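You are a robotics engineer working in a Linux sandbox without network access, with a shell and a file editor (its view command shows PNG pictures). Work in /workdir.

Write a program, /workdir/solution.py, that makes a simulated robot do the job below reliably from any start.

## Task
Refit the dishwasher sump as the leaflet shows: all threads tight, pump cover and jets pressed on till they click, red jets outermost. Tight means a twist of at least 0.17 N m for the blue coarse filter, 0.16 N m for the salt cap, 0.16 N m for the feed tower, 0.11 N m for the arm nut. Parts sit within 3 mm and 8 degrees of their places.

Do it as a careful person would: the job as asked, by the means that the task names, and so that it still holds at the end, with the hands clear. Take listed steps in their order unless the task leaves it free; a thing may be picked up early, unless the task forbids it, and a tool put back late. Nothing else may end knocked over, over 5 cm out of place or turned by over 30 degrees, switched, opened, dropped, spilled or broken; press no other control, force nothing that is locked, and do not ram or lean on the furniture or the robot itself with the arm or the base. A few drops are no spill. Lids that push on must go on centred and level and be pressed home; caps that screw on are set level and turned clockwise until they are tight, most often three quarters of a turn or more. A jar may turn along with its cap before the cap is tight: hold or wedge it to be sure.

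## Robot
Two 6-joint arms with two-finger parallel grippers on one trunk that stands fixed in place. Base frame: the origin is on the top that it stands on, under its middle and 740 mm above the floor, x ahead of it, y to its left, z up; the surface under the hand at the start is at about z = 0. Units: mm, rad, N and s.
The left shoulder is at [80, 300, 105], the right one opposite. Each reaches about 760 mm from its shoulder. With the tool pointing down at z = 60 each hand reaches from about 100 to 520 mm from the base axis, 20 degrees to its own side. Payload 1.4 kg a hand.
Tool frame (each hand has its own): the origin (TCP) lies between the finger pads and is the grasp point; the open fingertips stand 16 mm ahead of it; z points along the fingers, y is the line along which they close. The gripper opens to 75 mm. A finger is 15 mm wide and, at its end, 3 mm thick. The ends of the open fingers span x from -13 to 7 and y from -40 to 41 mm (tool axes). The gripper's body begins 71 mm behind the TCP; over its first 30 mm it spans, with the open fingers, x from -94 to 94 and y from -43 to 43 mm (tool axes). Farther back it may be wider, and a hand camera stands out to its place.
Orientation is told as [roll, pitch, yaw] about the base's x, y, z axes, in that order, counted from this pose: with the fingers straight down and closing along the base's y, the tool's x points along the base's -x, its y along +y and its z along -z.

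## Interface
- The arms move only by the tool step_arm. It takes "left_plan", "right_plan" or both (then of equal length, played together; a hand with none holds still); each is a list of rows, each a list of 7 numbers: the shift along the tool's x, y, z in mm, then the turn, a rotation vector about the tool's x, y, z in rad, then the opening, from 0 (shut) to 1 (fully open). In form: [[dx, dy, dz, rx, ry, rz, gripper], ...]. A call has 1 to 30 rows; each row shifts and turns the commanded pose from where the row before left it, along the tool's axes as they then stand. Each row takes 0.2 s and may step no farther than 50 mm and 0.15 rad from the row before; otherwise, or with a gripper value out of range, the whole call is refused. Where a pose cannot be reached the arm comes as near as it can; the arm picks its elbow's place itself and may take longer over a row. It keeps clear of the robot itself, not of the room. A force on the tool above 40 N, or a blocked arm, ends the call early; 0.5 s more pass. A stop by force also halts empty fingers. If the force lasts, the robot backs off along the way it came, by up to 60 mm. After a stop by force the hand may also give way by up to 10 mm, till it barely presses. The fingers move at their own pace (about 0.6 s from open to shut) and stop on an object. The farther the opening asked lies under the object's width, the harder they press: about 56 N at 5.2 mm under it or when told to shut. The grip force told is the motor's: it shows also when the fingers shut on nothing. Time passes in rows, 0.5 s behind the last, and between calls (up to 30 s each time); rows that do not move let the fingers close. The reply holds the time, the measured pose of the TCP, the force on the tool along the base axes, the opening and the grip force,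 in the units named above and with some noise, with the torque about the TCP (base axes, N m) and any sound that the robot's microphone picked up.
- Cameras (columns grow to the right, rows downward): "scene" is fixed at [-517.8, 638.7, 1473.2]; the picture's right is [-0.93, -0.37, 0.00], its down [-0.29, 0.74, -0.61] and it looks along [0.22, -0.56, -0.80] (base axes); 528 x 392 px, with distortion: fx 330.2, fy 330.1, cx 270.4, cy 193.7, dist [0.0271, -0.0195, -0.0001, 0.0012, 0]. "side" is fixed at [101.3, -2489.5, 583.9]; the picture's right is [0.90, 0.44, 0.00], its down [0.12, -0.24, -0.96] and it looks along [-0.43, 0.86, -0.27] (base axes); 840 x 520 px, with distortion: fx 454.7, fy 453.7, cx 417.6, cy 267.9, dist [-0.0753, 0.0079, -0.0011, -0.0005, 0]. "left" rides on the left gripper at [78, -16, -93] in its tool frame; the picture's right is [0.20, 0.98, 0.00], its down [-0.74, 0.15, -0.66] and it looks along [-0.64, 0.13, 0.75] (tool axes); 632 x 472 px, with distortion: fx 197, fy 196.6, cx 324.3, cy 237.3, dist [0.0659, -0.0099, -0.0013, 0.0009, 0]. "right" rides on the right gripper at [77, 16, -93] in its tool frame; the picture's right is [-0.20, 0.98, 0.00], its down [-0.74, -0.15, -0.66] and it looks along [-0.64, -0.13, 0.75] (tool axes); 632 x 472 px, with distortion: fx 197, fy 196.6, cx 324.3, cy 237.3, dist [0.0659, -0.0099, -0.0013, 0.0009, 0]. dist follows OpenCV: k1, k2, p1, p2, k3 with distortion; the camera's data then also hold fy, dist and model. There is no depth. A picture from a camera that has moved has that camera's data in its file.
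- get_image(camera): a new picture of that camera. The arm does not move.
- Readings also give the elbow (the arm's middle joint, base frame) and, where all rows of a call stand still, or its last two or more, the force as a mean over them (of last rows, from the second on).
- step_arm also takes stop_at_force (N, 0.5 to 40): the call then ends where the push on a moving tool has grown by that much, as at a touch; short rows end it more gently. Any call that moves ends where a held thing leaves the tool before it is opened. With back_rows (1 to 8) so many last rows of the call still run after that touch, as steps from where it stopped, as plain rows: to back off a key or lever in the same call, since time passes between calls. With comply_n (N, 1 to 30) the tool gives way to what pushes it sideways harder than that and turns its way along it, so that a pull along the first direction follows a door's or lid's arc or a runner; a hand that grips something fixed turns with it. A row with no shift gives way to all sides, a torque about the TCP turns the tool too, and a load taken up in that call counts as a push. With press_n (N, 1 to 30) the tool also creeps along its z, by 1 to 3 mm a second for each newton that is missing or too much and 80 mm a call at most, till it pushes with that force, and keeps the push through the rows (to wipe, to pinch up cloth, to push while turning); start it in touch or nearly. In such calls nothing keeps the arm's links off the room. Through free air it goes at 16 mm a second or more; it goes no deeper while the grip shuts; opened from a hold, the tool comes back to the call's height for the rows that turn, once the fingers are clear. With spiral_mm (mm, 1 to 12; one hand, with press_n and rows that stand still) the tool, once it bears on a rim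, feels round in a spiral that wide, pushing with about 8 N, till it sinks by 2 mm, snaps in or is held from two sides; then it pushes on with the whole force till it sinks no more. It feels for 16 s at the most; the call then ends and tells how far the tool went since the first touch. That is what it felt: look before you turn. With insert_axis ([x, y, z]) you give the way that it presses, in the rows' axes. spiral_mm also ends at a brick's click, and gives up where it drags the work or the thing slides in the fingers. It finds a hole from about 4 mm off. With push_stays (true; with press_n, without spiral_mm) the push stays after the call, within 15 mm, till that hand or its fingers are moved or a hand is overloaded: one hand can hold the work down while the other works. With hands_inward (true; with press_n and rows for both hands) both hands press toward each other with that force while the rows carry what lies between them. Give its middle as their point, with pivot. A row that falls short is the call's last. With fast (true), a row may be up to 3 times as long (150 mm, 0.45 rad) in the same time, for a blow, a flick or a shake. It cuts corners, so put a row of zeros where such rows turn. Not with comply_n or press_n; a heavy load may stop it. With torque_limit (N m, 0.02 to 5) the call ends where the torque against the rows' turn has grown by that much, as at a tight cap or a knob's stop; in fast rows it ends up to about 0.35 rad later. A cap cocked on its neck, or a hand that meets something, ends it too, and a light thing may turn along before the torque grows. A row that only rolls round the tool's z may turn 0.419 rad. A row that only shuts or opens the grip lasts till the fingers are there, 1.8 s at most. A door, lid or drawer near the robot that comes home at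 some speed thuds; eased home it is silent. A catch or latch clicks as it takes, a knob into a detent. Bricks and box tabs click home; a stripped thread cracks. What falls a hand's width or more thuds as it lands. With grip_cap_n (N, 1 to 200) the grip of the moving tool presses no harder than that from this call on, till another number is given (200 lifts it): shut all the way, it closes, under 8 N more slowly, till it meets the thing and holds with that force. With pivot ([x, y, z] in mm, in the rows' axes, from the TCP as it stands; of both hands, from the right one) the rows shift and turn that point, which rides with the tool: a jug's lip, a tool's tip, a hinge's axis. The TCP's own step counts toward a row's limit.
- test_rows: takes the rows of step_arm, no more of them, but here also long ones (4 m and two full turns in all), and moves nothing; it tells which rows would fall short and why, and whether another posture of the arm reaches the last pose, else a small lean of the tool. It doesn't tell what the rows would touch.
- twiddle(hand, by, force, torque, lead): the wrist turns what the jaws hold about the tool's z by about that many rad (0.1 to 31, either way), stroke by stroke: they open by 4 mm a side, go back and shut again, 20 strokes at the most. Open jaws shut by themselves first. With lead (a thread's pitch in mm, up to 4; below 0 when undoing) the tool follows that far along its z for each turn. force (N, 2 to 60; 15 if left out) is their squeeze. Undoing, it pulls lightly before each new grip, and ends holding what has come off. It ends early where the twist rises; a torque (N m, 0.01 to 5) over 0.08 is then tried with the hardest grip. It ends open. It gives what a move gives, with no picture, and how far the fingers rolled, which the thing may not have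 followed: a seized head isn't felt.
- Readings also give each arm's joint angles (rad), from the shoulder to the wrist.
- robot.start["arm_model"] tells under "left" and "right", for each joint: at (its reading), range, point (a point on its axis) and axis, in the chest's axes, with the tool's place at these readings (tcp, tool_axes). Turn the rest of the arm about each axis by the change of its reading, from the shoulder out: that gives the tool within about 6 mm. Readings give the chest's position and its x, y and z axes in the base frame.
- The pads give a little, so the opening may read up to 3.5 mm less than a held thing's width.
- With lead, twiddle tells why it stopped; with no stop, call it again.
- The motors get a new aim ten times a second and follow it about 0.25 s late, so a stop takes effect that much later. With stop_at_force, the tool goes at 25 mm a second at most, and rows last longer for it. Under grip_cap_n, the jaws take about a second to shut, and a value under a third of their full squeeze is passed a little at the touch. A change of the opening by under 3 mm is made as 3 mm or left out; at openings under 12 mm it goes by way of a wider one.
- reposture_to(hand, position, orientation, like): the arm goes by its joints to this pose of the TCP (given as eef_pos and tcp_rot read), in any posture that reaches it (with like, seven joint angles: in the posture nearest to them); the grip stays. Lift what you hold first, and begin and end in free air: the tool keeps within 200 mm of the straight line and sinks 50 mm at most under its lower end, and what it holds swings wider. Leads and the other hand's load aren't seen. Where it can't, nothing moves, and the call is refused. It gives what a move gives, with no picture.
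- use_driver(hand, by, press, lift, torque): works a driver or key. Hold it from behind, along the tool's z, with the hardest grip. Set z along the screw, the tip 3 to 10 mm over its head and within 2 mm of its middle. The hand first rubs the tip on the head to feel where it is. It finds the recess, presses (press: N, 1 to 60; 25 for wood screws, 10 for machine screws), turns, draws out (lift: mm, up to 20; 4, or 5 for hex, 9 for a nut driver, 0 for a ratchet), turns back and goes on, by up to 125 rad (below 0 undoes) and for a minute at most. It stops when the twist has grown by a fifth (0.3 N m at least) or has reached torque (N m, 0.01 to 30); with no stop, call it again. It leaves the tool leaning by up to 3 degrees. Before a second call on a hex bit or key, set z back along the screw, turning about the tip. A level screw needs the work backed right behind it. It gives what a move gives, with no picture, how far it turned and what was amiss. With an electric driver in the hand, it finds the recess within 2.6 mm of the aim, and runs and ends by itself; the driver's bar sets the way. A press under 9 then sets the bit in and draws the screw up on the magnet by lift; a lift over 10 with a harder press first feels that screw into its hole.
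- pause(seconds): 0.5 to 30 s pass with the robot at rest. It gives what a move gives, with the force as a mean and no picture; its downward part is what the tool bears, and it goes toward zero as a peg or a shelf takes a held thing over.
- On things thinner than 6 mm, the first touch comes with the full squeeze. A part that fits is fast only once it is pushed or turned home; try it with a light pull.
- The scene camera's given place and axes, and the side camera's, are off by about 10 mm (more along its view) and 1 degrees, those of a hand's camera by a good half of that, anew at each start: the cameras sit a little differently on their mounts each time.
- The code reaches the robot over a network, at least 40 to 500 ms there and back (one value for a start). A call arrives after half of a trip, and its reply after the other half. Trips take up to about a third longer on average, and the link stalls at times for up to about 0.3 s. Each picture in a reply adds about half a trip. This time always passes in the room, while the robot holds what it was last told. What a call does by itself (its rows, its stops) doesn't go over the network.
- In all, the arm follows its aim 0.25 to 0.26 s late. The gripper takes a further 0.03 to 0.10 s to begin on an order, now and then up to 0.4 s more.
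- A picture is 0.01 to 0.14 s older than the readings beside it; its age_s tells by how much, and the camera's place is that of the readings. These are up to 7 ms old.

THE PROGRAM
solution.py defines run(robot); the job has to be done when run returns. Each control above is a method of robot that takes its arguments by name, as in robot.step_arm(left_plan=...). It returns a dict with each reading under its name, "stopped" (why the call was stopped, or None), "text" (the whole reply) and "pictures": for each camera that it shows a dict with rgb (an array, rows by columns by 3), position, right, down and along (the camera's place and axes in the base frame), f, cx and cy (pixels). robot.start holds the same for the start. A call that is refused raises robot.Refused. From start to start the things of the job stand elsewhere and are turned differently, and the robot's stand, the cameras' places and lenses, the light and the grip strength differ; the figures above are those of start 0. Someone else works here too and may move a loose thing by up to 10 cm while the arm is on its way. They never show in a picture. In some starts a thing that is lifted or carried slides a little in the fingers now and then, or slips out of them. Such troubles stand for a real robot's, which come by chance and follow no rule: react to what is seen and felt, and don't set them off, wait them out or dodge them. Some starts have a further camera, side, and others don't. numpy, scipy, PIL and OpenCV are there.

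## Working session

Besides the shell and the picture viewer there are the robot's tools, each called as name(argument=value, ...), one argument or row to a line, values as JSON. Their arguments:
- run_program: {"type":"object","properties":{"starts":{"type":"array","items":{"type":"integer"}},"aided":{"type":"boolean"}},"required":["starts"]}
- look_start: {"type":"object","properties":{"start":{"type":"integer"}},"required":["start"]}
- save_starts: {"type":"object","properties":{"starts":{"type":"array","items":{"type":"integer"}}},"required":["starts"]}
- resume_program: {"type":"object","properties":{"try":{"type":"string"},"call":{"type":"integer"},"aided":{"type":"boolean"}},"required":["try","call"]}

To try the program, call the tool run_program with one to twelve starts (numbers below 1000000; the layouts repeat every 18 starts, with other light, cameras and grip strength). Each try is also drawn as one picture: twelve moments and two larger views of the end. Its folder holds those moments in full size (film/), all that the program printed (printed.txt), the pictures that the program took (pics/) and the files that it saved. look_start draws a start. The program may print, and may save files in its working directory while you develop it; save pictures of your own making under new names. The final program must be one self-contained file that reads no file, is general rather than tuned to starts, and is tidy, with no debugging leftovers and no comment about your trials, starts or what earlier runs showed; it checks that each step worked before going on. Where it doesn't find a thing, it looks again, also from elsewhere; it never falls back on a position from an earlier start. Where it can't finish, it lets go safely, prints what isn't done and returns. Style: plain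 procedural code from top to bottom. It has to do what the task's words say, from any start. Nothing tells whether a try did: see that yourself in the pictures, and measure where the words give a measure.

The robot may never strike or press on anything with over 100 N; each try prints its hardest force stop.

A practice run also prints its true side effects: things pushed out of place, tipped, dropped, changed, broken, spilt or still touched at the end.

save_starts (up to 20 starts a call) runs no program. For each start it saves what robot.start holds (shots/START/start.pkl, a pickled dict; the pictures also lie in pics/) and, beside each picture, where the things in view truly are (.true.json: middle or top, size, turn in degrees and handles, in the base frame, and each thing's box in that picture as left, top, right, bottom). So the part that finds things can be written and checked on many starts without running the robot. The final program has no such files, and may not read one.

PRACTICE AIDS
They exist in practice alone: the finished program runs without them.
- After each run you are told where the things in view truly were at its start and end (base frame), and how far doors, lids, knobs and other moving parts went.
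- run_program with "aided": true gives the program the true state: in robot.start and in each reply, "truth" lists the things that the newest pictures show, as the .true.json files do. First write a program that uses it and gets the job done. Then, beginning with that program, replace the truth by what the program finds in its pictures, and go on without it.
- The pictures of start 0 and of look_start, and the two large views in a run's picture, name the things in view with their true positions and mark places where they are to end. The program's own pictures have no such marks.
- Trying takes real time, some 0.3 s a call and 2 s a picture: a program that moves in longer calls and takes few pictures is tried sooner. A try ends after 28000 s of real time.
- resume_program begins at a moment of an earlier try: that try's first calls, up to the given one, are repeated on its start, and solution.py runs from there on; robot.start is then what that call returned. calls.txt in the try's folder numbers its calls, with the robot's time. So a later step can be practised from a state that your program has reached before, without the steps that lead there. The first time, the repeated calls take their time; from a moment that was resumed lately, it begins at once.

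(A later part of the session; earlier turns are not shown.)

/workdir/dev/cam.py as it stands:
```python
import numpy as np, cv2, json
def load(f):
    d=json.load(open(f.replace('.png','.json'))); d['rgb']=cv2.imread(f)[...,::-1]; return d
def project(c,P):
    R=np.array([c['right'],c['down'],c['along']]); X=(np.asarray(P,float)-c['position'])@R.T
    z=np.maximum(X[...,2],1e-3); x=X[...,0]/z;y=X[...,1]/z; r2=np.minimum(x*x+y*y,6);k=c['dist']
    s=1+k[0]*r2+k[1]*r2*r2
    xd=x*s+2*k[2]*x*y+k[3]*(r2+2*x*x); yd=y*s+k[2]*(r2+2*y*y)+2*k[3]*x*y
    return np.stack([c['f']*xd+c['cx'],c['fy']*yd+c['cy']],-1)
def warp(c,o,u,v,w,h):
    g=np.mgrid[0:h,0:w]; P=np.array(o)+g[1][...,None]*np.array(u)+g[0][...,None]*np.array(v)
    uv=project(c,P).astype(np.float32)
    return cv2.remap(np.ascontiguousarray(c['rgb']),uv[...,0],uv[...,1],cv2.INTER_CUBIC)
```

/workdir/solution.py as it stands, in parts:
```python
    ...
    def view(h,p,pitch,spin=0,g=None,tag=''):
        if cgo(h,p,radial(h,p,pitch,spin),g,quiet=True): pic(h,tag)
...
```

run_program(
  starts=[0],
)

```text
start 0: the program ran to its end; ended at 137 s after 122 calls; force stops 0; side effects: none; picture: runs/005_start0/film.png
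truly, at the start (base frame, mm): pump impeller middle [161.0, -72.0, 14.0], turned -9.0 degrees; flat sieve middle [433.0, 245.0, 19.0], turned -90.0 degrees; fine filter middle [470.0, 400.0, 32.0], turned 94.0 degrees; salt strainer middle [317.0, -173.0, 24.0], turned 37.0 degrees; spray arm middle [246.0, 10.0, 24.0], turned -90.0 degrees; pump cover middle [283.0, -309.0, 28.0], turned 149.0 degrees; blue coarse filter middle [325.0, 415.0, 37.0], turned -168.0 degrees; salt cap middle [392.0, -378.0, 27.0], turned -151.0 degrees; feed tower middle [318.0, 303.0, 28.0], turned 155.0 degrees; arm nut middle [179.0, 157.0, 10.0], turned 12.0 degrees; red jet middle [482.0, -201.0, 20.0], turned -147.0 degrees; green jet middle [449.0, -273.0, 20.0], turned 165.0 degrees; green jet middle [324.0, -235.0, 20.0], turned -23.0 degrees; red jet middle [529.0, -340.0, 9.0], turned -134.0 degrees; dishwasher sump middle [400.0, 10.0, 32.0], turned -90.0 degrees; red tea towel middle [366.0, -581.0, 25.0], its own corners [[510.0, -597.0, 1.0], [363.0, -517.0, 3.0], [269.0, -660.0, 1.0], [381.0, -652.0, 1.0]], 21% lying open
truly, at the end (base frame, mm): pump impeller middle [161.0, -72.0, 14.0], turned -9.0 degrees; flat sieve middle [433.0, 245.0, 19.0], turned -90.0 degrees; fine filter middle [470.0, 400.0, 32.0], turned 94.0 degrees; salt strainer middle [317.0, -173.0, 24.0], turned 37.0 degrees; yellow bearing ring middle [253.0, 245.0, 26.0], turned -90.0 degrees; spray arm middle [246.0, 10.0, 24.0], turned -90.0 degrees; pump cover middle [283.0, -309.0, 28.0], turned 149.0 degrees; blue coarse filter middle [325.0, 415.0, 37.0], turned -168.0 degrees; salt cap middle [392.0, -378.0, 27.0], turned -151.0 degrees; feed tower middle [318.0, 303.0, 28.0], turned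 155.0 degrees; arm nut middle [179.0, 157.0, 10.0], turned 12.0 degrees; beige work board middle [358.0, 10.0, 11.0], turned -90.0 degrees; dishwasher sump middle [400.0, 10.0, 32.0], turned -90.0 degrees; sump leaflet middle [627.0, 1.0, 133.0], turned -90.0 degrees
left asked [300. 100. 150.] err [ 1.5  3.4 -0.6] [-0.29 -0.11 -0.17] None t 125.4
right asked [ 300. -100.  200.] err [-0.1  0.3  0.5] [-0.27  0.19 -0.51] None t 129.1
unreachable [300. 100. 150.] 17.99613992445108
unreachable [300. 100. 150.] 17.99613992445108
left asked [300. 100. 150.] err [ 1.5  0.9 -1.7] [-0.    0.17  0.91] None t 133.1
left asked [300. 100. 150.] err [-2.5  2.  -1. ] [ 0.    0.23 -0.69] None t 136.4
```

```bash
cd /workdir/dev; cat > sheet.py <<'EOF'
import sys,cv2,numpy as np,pickle
def sheet(ims,cols,name='/workdir/tmp/a.png',labels=None,scale=1):
    H=max(i.shape[0] for i in ims);W=max(i.shape[1] for i in ims)
    rows=(len(ims)+cols-1)//cols
    o=np.zeros((rows*H,cols*W,3),np.uint8)
    for k,i in enumerate(ims):
        i=np.ascontiguousarray(i).copy()
        if labels: cv2.putText(i,str(labels[k]),(4,16),0,0.55,(255,0,255),2)
        o[k//cols*H:k//cols*H+i.shape[0],k%cols*W:k%cols*W+i.shape[1]]=i
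    if scale!=1: o=cv2.resize(o,None,fx=scale,fy=scale,interpolation=cv2.INTER_AREA if scale<1 else cv2.INTER_CUBIC)
    cv2.imwrite(name,o[...,::-1])
EOF
python3 -c "
from sheet import *
L=pickle.load(open('../runs/005_start0/log.pkl','rb'))['pics']
print(len(L))
sheet([p['rgb'][:260][::-1,::-1] for p in L[:30]],4,labels=list(range(30)),scale=.78)
sheet([p['rgb'][::-1,::-1] for p in L[-7:] if p['hand']!='scene'],3,name='../tmp/b.png')
"
```

```text
63
```

View /workdir/tmp/a.png

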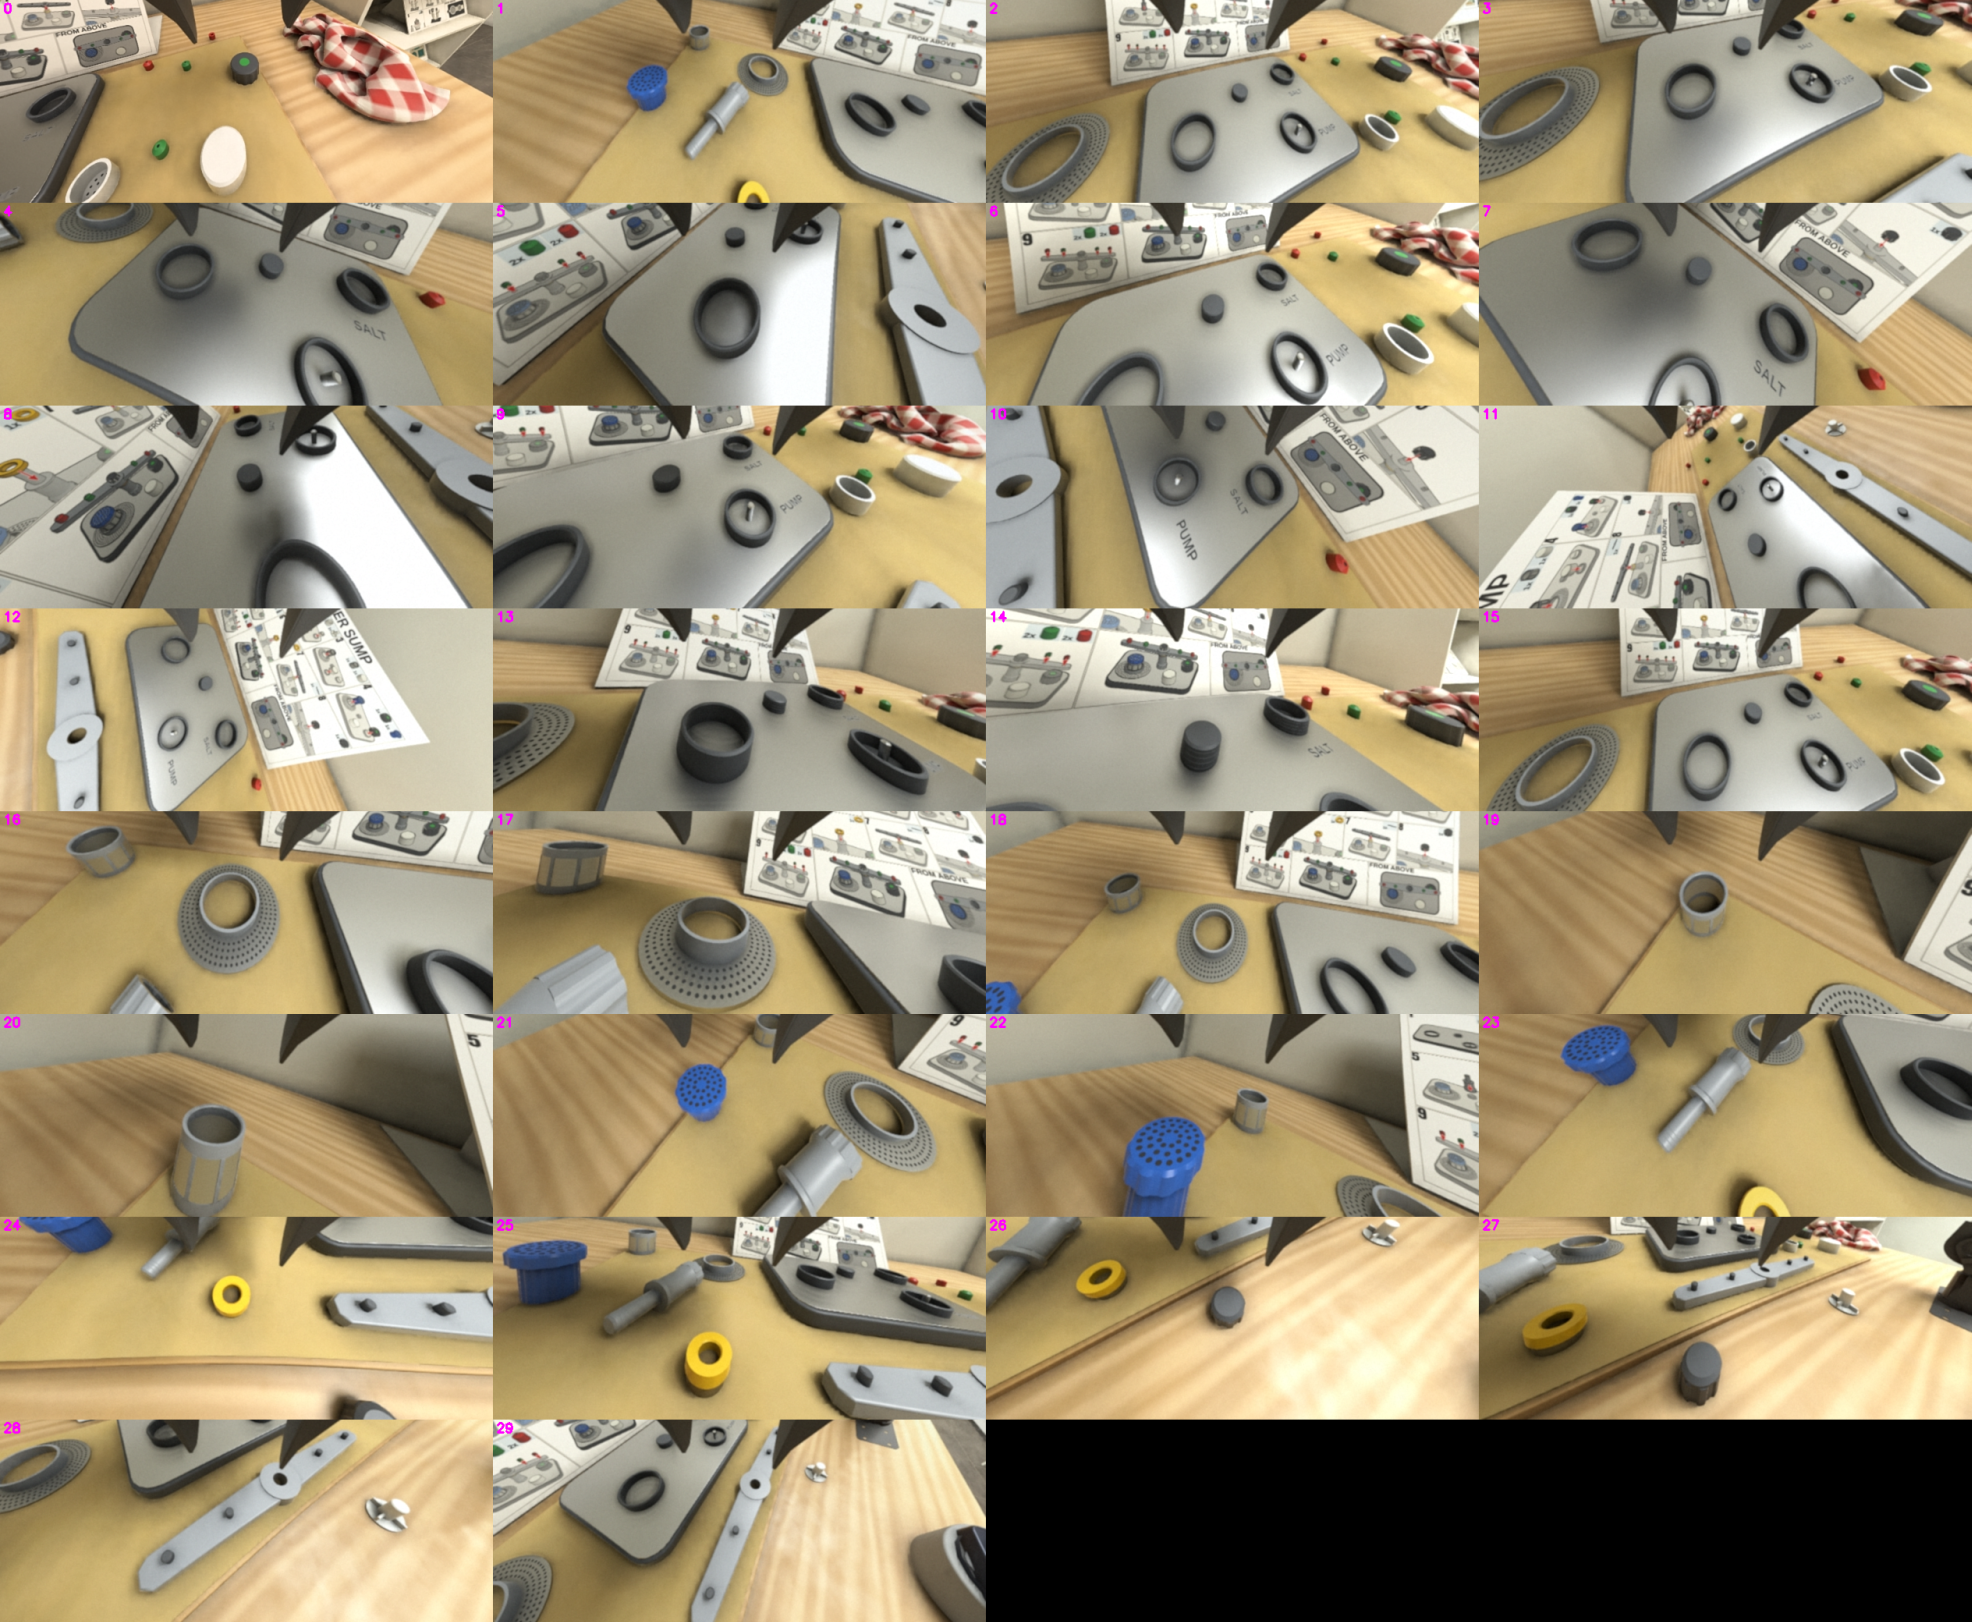

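View /workdir/tmp/b.png

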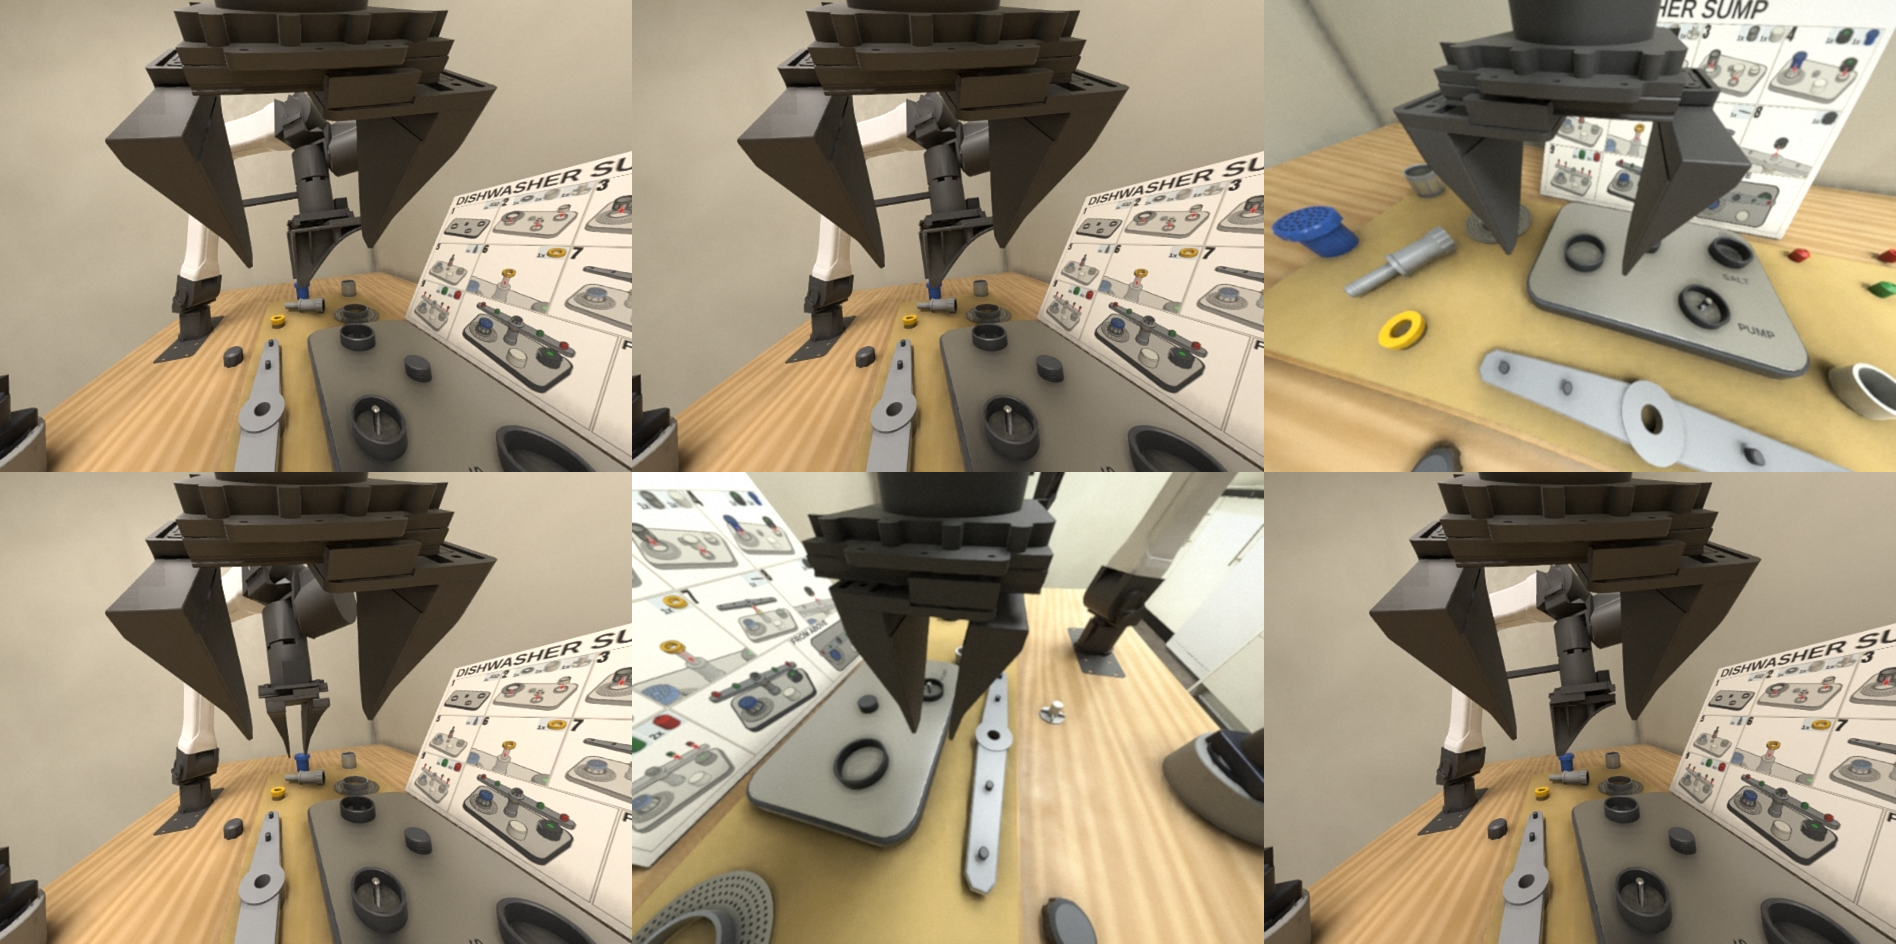

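```bash
cd /workdir/dev; cat >> cam.py <<'EOF'
def rays(c,uv):
    uv=np.asarray(uv,float).reshape(-1,1,2)
    K=np.array([[c['f'],0,c['cx']],[0,c['fy'],c['cy']],[0,0,1]])
    xy=cv2.undistortPointsIter(uv,K,np.array(c['dist'],float),None,None,(3,50,1e-9)).reshape(-1,2)
    d=np.c_[xy,np.ones(len(xy))]@np.array([c['right'],c['down'],c['along']])
    return d/np.linalg.norm(d,axis=1)[:,None]
def virtual(c,P,size,n=400):
    d=np.asarray(P,float)-c['position']; D=np.linalg.norm(d); d/=D
    u=np.cross(d,[0,0,1.]); u/=np.linalg.norm(u); v=np.cross(d,u)
    s=size/n
    return warp(c,np.asarray(P)-u*size/2-v*size/2,u*s,v*s,n,n)
EOF
python3 -c "
from sheet import *
from cam import *
L=pickle.load(open('../runs/005_start0/log.pkl','rb'))['pics']
T={'str':[317,-173,24],'gj':[324,-235,20],'cov':[283,-309,28],'cap':[392,-378,27],'rj':[529,-340,9],'imp':[161,-72,14],'pump':[355,-30,40],'salt':[435,-85,40],'arm':[246,10,24]}
ims=[];lab=[]
for k,t,s in [(40,'str',70),(41,'str',70),(42,'gj',50),(43,'gj',50),(44,'cov',90),(45,'cov',90),(46,'cap',90),(47,'cap',90),(48,'rj',60),(49,'rj',60),(51,'imp',70),(52,'imp',70),(35,'pump',90),(36,'pump',90),(37,'salt',90),(33,'salt',90),(53,'arm',100),(56,'arm',100)]:
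    ims.append(virtual(L[k],T[t],s,320));lab.append(f'{k} {t}')
sheet(ims,6,labels=lab)
"
```

```text
(no output)
```

View /workdir/tmp/a.png

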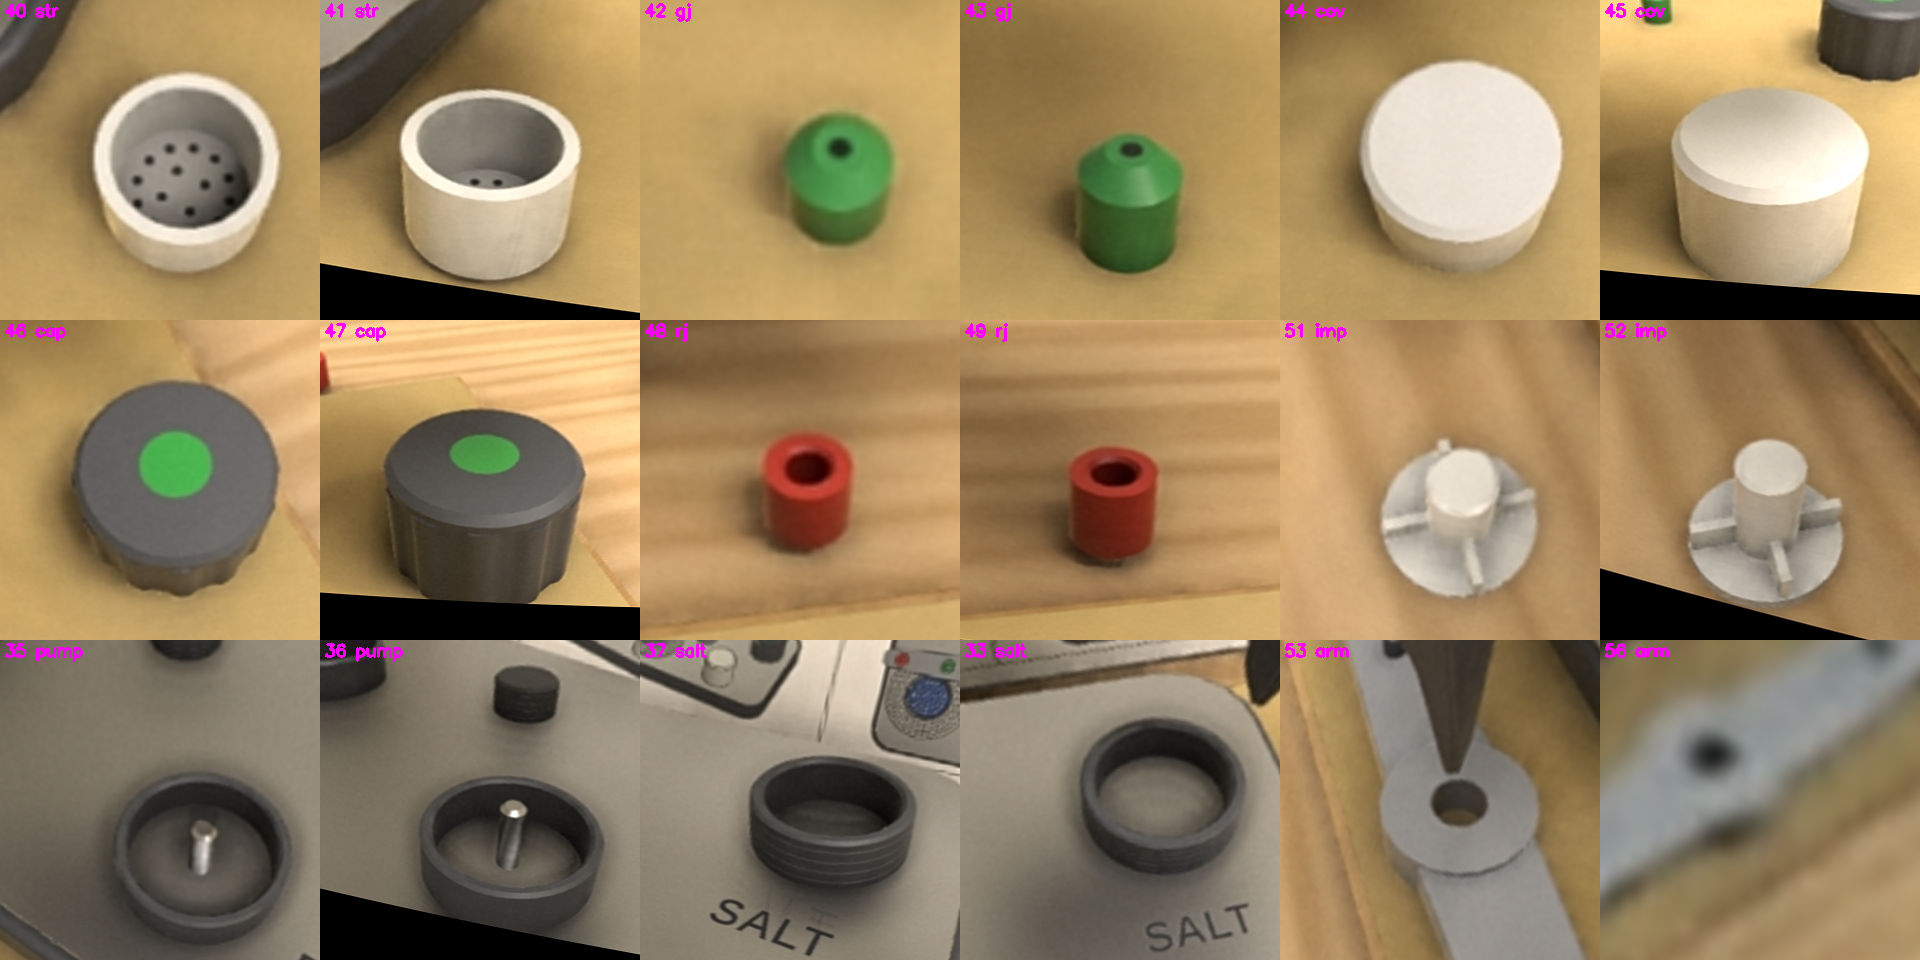

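```bash
cd /workdir/dev; python3 -c "
from sheet import *
from cam import *
L=pickle.load(open('../runs/005_start0/log.pkl','rb'))['pics']
T={'sv':[433,245,19],'ff':[470,400,32],'bl':[325,415,37],'tw':[318,303,28],'ring':[253,245,26],'nut':[179,157,10],'col':[385,90,40],'stub':[425,10,40]}
ims=[];lab=[]
for k,t,s in [(16,'sv',130),(17,'sv',130),(19,'ff',90),(20,'ff',90),(22,'bl',100),(25,'bl',100),(23,'tw',130),(25,'tw',130),(25,'ring',60),(27,'nut',60),(13,'col',90),(14,'stub',60)]:
    ims.append(virtual(L[k],T[t],s,320));lab.append(f'{k} {t}')
sheet(ims,6,labels=lab)
ims=[warp(L[k],[540,190,33],[0,-.5,0],[-.5,0,0],720,700) for k in (12,39)]
sheet(ims,2,name='../tmp/b.png')
"
```

```text
(no output)
```

View /workdir/tmp/a.png

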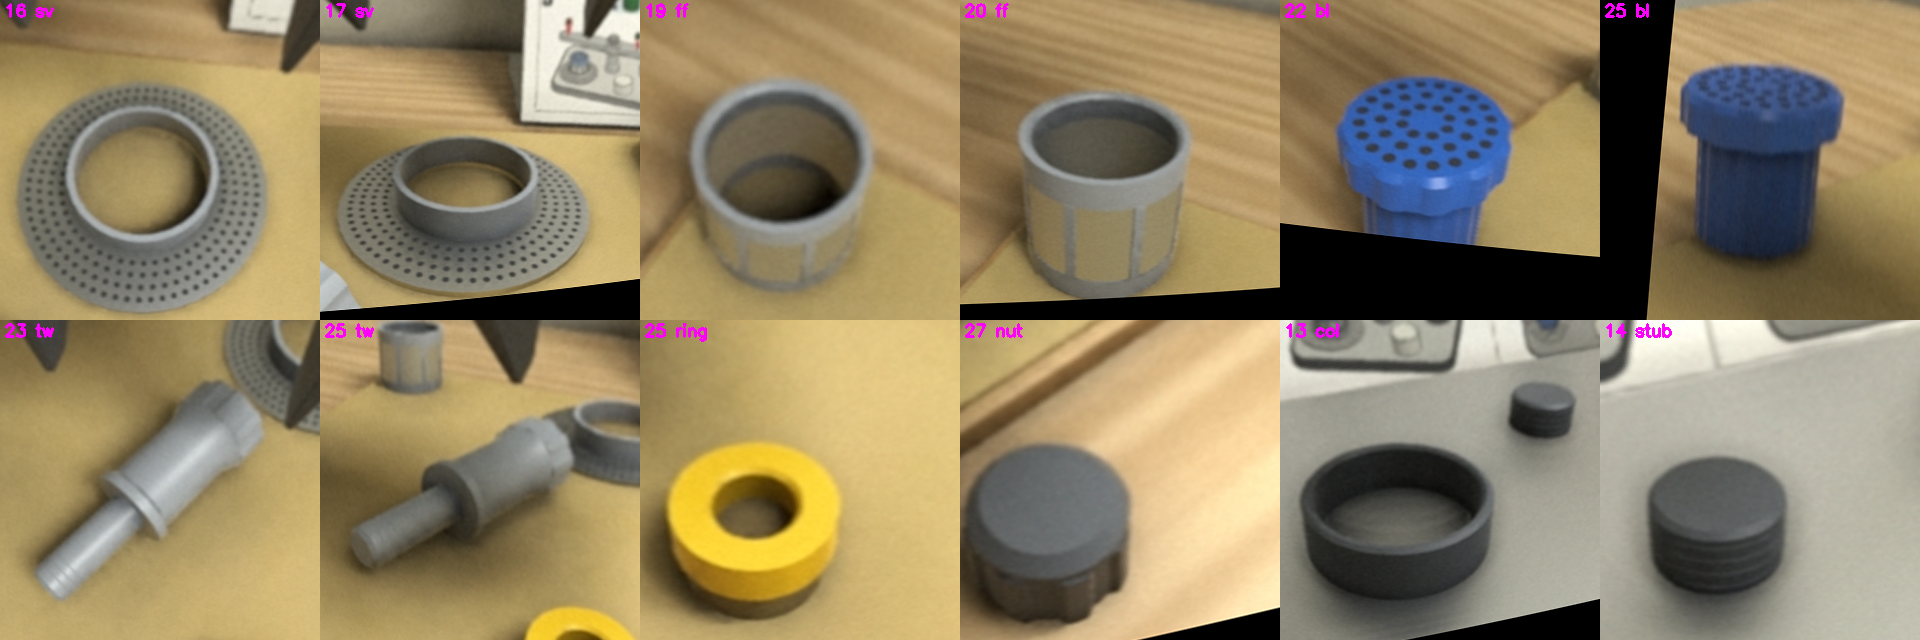

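View /workdir/tmp/b.png

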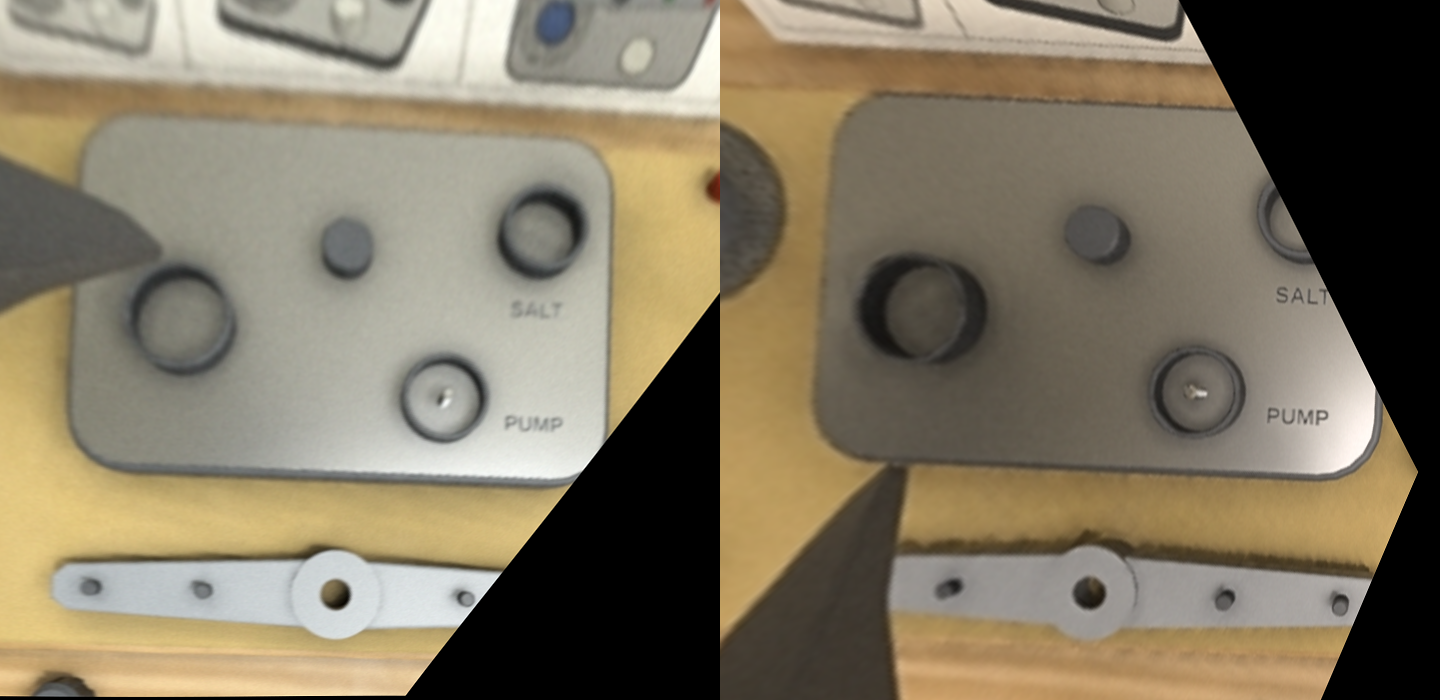

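```bash
cd /workdir/dev; cat > eng.py <<'EOF'
import cv2
import numpy as np
from scipy.spatial.transform import Rotation

UP = np.array([0., 0., 1.])
def unit(v):
    v = np.asarray(v, float)
    return v / np.maximum(np.linalg.norm(v, axis=-1, keepdims=True), 1e-9)
def turn(w):
    return cv2.Rodrigues(np.asarray(w, float))[0]
def turn_vector(R):
    return Rotation.from_matrix(R).as_rotvec()
def frame(R=None, p=(0, 0, 0)):
    T = np.eye(4)
    T[:3, 3] = p
    if R is not None:
        T[:3, :3] = R
    return T
def inverse(T):
    return frame(T[:3, :3].T, -T[:3, :3].T @ T[:3, 3])
def apply(T, points):
    return np.asarray(points, float) @ T[:3, :3].T + T[:3, 3]
def nudged(T, d):
    return frame(turn(d[3:]) @ T[:3, :3], T[:3, 3] + d[:3])
def difference(A, B):
    return np.r_[A[:3, 3] - B[:3, 3], turn_vector(A[:3, :3] @ B[:3, :3].T)]

def lathe(profile, x=0., y=0., soft=()):
    p = np.array(profile, float)
    return dict(kind='lathe', profile=p, at=np.array([x, y, 0.]), soft=soft)
def prism(outline, z0, z1, rims=(0, 1), bevel=0):
    return dict(kind='prism', outline=np.array(outline, float), z=(z0, z1), rims=rims)
def rounded(a, b, r):
    t = np.radians([q + s for q in (0, 90, 180, 270) for s in range(0, 91, 15)])
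    sx = np.repeat([1, -1, -1, 1], 7); sy = np.repeat([1, 1, -1, -1], 7)
    return np.c_[sx * (a - r) + r * np.cos(t), sy * (b - r) + r * np.sin(t)]

def solid_edges(s, eye, spacing):
    """Points, tangents and outward directions on the creases and outlines of a solid."""
    out = []
    if s['kind'] == 'lathe':
        p, e = s['profile'], eye - s['at']
        d = unit(np.diff(p, axis=0))
        n = np.c_[d[:, 1], -d[:, 0]]
        for i, (r, z) in enumerate(p):
            if r > 0 and i not in s['soft']:
                m = unit(n[max(i - 1, 0)] + n[min(i, len(n) - 1)])
                k = int(np.clip(6.3 * r / spacing, 14, 90))
                a = np.arange(k) * 2 * np.pi / k
                u = np.c_[np.cos(a), np.sin(a), 0 * a]
                out.append((s['at'] + r * u + z * UP, np.cross(UP, u), m[0] * u + m[1] * UP))
        for (r0, z0), (r1, z1), (nr, nz) in zip(p, p[1:], n):
            if nr > 0.3 and abs(z1 - z0) > 1.5:
                c = (r0 - nz / nr * (e[2] - z0)) / max(np.hypot(e[0], e[1]), 1e-6)
                if abs(c) < 1:
                    for a in np.arctan2(e[1], e[0]) + np.arccos(c) * np.array([1, -1]):
                        u = np.array([np.cos(a), np.sin(a), 0])
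                        A, B = r0 * u + z0 * UP, r1 * u + z1 * UP
                        slant = np.linalg.norm(np.cross(B - A, unit(e - A)))
                        k = int(slant / spacing + 0.7)
                        t = (np.arange(k)[:, None] + 0.5) / max(k, 1)
                        out.append((s['at'] + A + t * (B - A), np.tile(unit(B - A), (k, 1)), np.tile(nr * u + nz * UP, (k, 1))))
    else:
        a = s['outline']; b = np.roll(a, -1, 0)
        L = np.linalg.norm(b - a, axis=1); c = np.r_[0, np.cumsum(L)]
        at = np.arange(spacing, c[-1], 2 * spacing)
        i = np.searchsorted(c, at) - 1
        t = np.c_[unit(b - a)[i], 0 * at]
        P = np.c_[a[i], 0 * at] + t * (at - c[i])[:, None]
        for k in s['rims']:
            out.append((P + s['z'][k] * UP, t, np.cross(t, UP) + (2 * k - 1) * UP))
    return [np.vstack(x) for x in zip(*out)] if out else [np.zeros((0, 3))] * 3

def solid_blocks(s, P, eye):
    """Which of the points the solid hides from the eye."""
    D = eye - P
    if s['kind'] == 'lathe':
        P = P - s['at']
        (r0, z0), (r1, z1) = s['profile'][:-1].T, s['profile'][1:].T
        z1 = np.where(z1 == z0, z0 + 0.01, z1)
        k = (r1 - r0) / (z1 - z0)
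        u, v = r0 + k * (P[:, 2:] - z0), k * D[:, 2:]
        a = (D[:, :2] ** 2).sum(1)[:, None] - v * v
        b = (P[:, :2] * D[:, :2]).sum(1)[:, None] - u * v
        c = (P[:, :2] ** 2).sum(1)[:, None] - u * u
        disc = b * b - a * c
        hit = np.zeros(len(P), bool)
        for sign in (1, -1):
            t = (-b + sign * np.sqrt(np.abs(disc))) / (a + 1e-12)
            z = P[:, 2:] + t * D[:, 2:]
            hit |= ((disc > 0) & (t > 0) & (t < 1) & ((z - z0) * (z - z1) <= 0)).any(1)
        return hit
    if s['kind'] == 'prism':
        a = s['outline']; t = unit(np.roll(a, -1, 0) - a)
        N = np.vstack([np.c_[t[:, 1], -t[:, 0], 0 * t[:, 0]], UP, -UP])
        d = np.r_[(N[:-2, :2] * a).sum(1), s['z'][1], -s['z'][0]]
    else:
        N, d = s['planes'][:, :3], -s['planes'][:, 3]
    rate = D @ N.T
    t = (d - P @ N.T) / np.where(rate == 0, 1e-12, rate)
    return np.where(rate < 0, t, 0).max(1).clip(0) < np.where(rate >= 0, t, 1).min(1).clip(None, 1)

def make_view(pic, T=None):
    rgb = np.ascontiguousarray(pic['rgb'])
    if T is None:
        T = frame(Rotation.from_matrix(np.array([pic['right'], pic['down'], pic['along']]).T).as_matrix(), pic['position'])
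    return dict(rgb=rgb, T=T, f=np.array([pic['f'], pic.get('fy', pic['f'])]), c=np.array([pic['cx'], pic['cy']]),
                dist=np.array(pic.get('dist', np.zeros(5)), float),
                tone=cv2.GaussianBlur(np.log(rgb.astype(np.float32) + 40), (0, 0), 0.6), mask=None)
def project(view, P):
    X = (np.asarray(P, float) - view['T'][:3, 3]) @ view['T'][:3, :3]
    q = X[..., :2] / np.maximum(X[..., 2:], 1e-3)
    x, y = q[..., 0], q[..., 1]
    r2 = np.minimum(x * x + y * y, 5)
    k1, k2, p1, p2, k3 = view['dist']
    s = 1 + r2 * (k1 + r2 * (k2 + r2 * k3))
    q = np.stack([x * s + 2 * p1 * x * y + p2 * (r2 + 2 * x * x), y * s + p1 * (r2 + 2 * y * y) + 2 * p2 * x * y], -1)
    return np.where(X[..., 2:] > 5, q * view['f'] + view['c'], -999.).clip(-999, 1999)
def rays(view, uv):
    K = np.array([[view['f'][0], 0, view['c'][0]], [0, view['f'][1], view['c'][1]], [0, 0, 1]])
    xy = cv2.undistortPointsIter(np.asarray(uv, float).reshape(-1, 1, 2), K, view['dist'], None, None, (3, 30, 1e-7)).reshape(-1, 2)
    return unit(np.c_[xy, np.ones(len(xy))] @ view['T'][:3, :3].T)
def in_sight(view, uv, margin=4):
    h, w = view['rgb'].shape[:2]
    ok = (uv[:, 0] > margin) & (uv[:, 0] < w - 1 - margin) & (uv[:, 1] > margin) & (uv[:, 1] < h - 1 - margin)
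    if view['mask'] is not None:
        ok[ok] = ~view['mask'][uv[ok, 1].round().astype(int), uv[ok, 0].round().astype(int)]
    return ok
def visible_edges(view, shape, T, others=(), pixels=3.):
    eye = view['T'][:3, 3]
    e = apply(inverse(T), eye)
    parts = [solid_edges(s, e, pixels * np.linalg.norm(e - s.get('at', 0)) / view['f'][0]) for s in shape]
    P, t, n = [np.vstack(x) for x in zip(*parts)]
    keep = in_sight(view, project(view, apply(T, P)))
    P, t, Q = P[keep], t[keep], apply(T, P + 0.25 * n)[keep]
    for solids, S in [(shape, T), *others]:
        back = inverse(S)
        for s in solids:
            keep = ~solid_blocks(s, apply(back, Q), apply(back, eye))
            P, t, Q = P[keep], t[keep], Q[keep]
    return P, t
def image_normals(view, T, P, t):
    uv = project(view, apply(T, P))
    d = unit(project(view, apply(T, P + 0.1 * t)) - uv)
    return uv, np.c_[-d[:, 1], d[:, 0]]
def edge_profiles(view, uv, n, reach):
    s = np.arange(-reach - 1, reach + 1.01, 0.5)
    g = (uv[:, None] + s[:, None] * n[:, None]).astype(np.float32)
    v = cv2.remap(view['tone'], g[..., 0], g[..., 1], cv2.INTER_LINEAR, borderMode=cv2.BORDER_REPLICATE)
    return s[1:-1], np.linalg.norm(v[:, 2:] - v[:, :-2], axis=2)
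def match_edges(view, uv, n, reach):
    s, g = edge_profiles(view, uv, n, reach)
    a, b, c = g[:, :-2], g[:, 1:-1], g[:, 2:]
    offset = s[1:-1] + 0.25 * (a - c) / np.minimum(a - 2 * b + c, -1e-6)
    merit = ((b >= a) & (b > c) & (b > 0.025)) * np.sqrt(b) * np.exp(-0.5 * (s[1:-1] / (0.6 * reach)) ** 2)
    i = np.arange(len(uv)), merit.argmax(1)
    return np.where(merit[i] > 0, offset[i], 0), (merit[i] > 0) * b[i] / (b[i] + 0.06)
def best_shift(view, uv, n, reach):
    if 'slopes' not in view:
        gx, gy = [cv2.Sobel(view['tone'], -1, a, 1 - a, scale=0.125) for a in (1, 0)]
        view['slopes'] = []
        for a in np.arange(8) * np.pi / 8:
            along, across = [np.linalg.norm(gx * np.cos(b) + gy * np.sin(b), axis=2).astype(np.float32) for b in (a, a + np.pi / 2)]
            g = np.maximum(along - across - 0.01, 0)
            view['slopes'].append(np.pad(cv2.GaussianBlur(g / (g + 0.06), (0, 0), 1.2), 64))
    k = np.round(np.arctan2(n[:, 1], n[:, 0]) * 8 / np.pi).astype(int) % 8
    total = np.zeros((2 * reach + 1,) * 2, np.float32)
    for (u, v), b in zip(uv.round().astype(int) + 64 - reach, k):
        total += view['slopes'][b][v:v + 2 * reach + 1, u:u + 2 * reach + 1]
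    v, u = np.unravel_index(total.argmax(), total.shape)
    return np.array([u - reach, v - reach], float)
def fit(view, shape, T0, spread, others=(), search=0, reaches=(5, 4, 3, 2, 2, 2), T=None, pixels=3.):
    """Pose of a shape that lays its edges on the picture's. Returns pose, score, information."""
    prior = np.diag(np.asarray(spread, float) ** -2) if np.ndim(spread) == 1 else spread
    T = T0.copy() if T is None else T
    score, H = 0., prior
    for reach in ([0] if search else []) + list(reaches):
        P, t = visible_edges(view, shape, T, others, pixels)
        if len(P) < 10:
            return T, 0., prior
        uv, n = image_normals(view, T, P, t)
        offset, weight = match_edges(view, uv, n, reach) if reach else (n @ best_shift(view, uv, n, search), np.ones(len(P)))
        goal = (uv * n).sum(1) + offset
        for _ in range(3):
            W = apply(T, P)
            uv = project(view, W)
            G = np.stack([((project(view, W + 0.05 * e) - uv) * n).sum(1) / 0.05 for e in np.eye(3)], 1)
            J = np.c_[G, np.cross(W - T[:3, 3], G)]
            r = goal - (uv * n).sum(1)
            w = weight / (1 + (r / (0.3 * reach)) ** 2) if reach else weight * 0.02
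            H = (J.T * w) @ J + prior
            T = nudged(T, np.linalg.solve(H, J.T @ (w * r) - prior @ difference(T, T0)))
        score = float(np.mean(np.sqrt(weight) * np.exp(-0.5 * (r / 0.8) ** 2)))
    return T, score, H
EOF
cat > shapes.py <<'EOF'
from eng import *
G=dict(zt=33,zb=31,ti=3,rc=26,fx=-12,fy=82,fr=27,fi=23.8,fh=47,sx=38,sy=-105,sr=22,si=18.8,sh=47,px=-50,py=-55,pr=22,pi=19,ph=45,tx=28,ty=0,tr=12,th=47,qr=3,qh=53,a=94,b=142)
def sump(g=G):
    z=g['zt']
    def collar(k): return lathe([(g[k+'r'],z),(g[k+'r'],g[k+'h']),(g[k+'i'],g[k+'h']),(g[k+'i'],z)],g[k+'x'],g[k+'y'])
    return [prism(rounded(g['a'],g['b'],g['rc']),11,g['zb'],rims=(0,)),prism(rounded(94-g['ti'],142-g['ti'],g['rc']-g['ti']),11,z,rims=(1,)),
      collar('f'),collar('s'),collar('p'),lathe([(g['tr'],z),(g['tr'],g['th']),(0,g['th'])],g['tx'],g['ty']),lathe([(g['qr'],z),(g['qr'],g['qh']),(0,g['qh'])],g['px'],g['py'])]
def draw(view,items,scale=2,crop=None):
    im=cv2.resize(view['rgb'],None,fx=scale,fy=scale,interpolation=cv2.INTER_CUBIC)
    for k,(shape,T) in enumerate(items):
        P,t=visible_edges(view,shape,T,[o for j,o in enumerate(items) if j!=k])
        for u,v in (project(view,apply(T,P))+.5)*scale-.5:
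            cv2.circle(im,(int(u*16),int(v*16)),12,(255,0,255),-1,cv2.LINE_AA,4)
    return im
def crude_mask(h):
    m=np.zeros((472,632),np.uint8)
    pts={'left':[(272,190),(140,300),(150,472),(520,472),(510,360),(470,290),(385,208),(368,215),(368,330),(250,340),(282,200)],
         'right':[(262,215),(125,385),(140,472),(500,472),(540,330),(385,195),(372,205),(400,370),(285,350),(275,225)]}[h]
    cv2.fillPoly(m,[np.array(pts)],1)
    return cv2.dilate(m,np.ones((9,9)))>0
EOF
cat > t2.py <<'EOF'
from shapes import *; from sheet import *; import time
np.set_printoptions(precision=2,suppress=True,linewidth=200)
L=pickle.load(open('../runs/005_start0/log.pkl','rb'))['pics']
ims=[];lab=[];S=sump();res={}
for k in list(range(2,16))+list(range(31,40)):
    v=make_view(L[k]); v['mask']=crude_mask(L[k]['hand'])
    T0=frame(None,[400,10,0]); t=time.time()
    T,s,H=fit(v,S,T0,[10,10,10,.06,.06,.06],search=20,reaches=(10,8,6,5,4,3,2,2))
    print(k,round(s,2),difference(T,T0)*[1,1,1,57.3,57.3,57.3],round(time.time()-t,2))
    res[k]=T0@inverse(T)@v['T']
    if k in (2,4,7,13,32,36): ims.append(draw(v,[(S,T)])[:500,150:1100][::-1,::-1]);lab.append(k)
sheet(ims,2,labels=lab); pickle.dump(res,open('cams0.pkl','wb'))
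EOF
python3 t2.py
```

```text
2 0.51 [ -6.71  16.08 -13.1    3.12  -0.18  -0.9 ] 0.27
3 0.5 [-4.85 12.29 -8.93  1.15 -0.23 -1.46] 0.22
4 0.48 [-8.   11.84 -8.15  1.69  0.96 -1.14] 0.22
5 0.49 [-0.25 11.32 -8.4   3.79 -1.88 -1.68] 0.21
6 0.48 [  0.92  16.86 -10.06   3.19  -1.56  -0.81] 0.22
7 0.4 [-5.66  8.93 -2.49 -0.45 -0.21 -0.23] 0.23
8 0.46 [ 2.44 12.39 -3.14  4.77 -1.72 -0.22] 0.22
9 0.39 [ 4.09 11.79 -8.67  4.32 -2.46  0.17] 0.22
10 0.5 [-2.82  7.26 -8.18  1.45 -2.04 -2.33] 0.21
11 0.52 [  9.99  18.76 -10.35   5.48  -3.16  -0.25] 0.22
12 0.52 [ -0.76  11.71 -24.15   2.92  -6.24  -0.56] 0.22
13 0.58 [  1.19  11.34 -15.42   3.4    1.07  -0.34] 0.23
14 0.43 [ 1.12 11.24 -8.    4.6  -1.85  1.8 ] 0.21
15 0.51 [ -7.9   16.91 -13.38   3.21  -0.3   -0.68] 0.24
31 0.45 [-0.24 -2.37 -5.46  1.45 -1.99 -1.11] 0.23
32 0.44 [ 1.02 -2.2  -0.6   1.17 -2.25 -1.29] 0.23
33 0.51 [ 0.94 -0.64 -0.61  2.04 -2.98 -0.51] 0.19
34 0.55 [-0.47 -0.94  4.25  0.1  -0.19 -2.05] 0.22
35 0.5 [-1.06 -5.11  0.85  0.65 -0.33 -1.8 ] 0.23
36 0.33 [-2.46 -5.01 -8.57 -2.52  2.9  -1.7 ] 0.24
37 0.32 [-0.84  0.24 -2.87 -1.14  0.4  -2.49] 0.21
38 0.51 [ -3.83  -0.55 -12.4    2.22  -4.59  -1.36] 0.23
39 0.53 [-4.09 -6.06 -3.06  0.1  -0.46 -1.46] 0.23
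```

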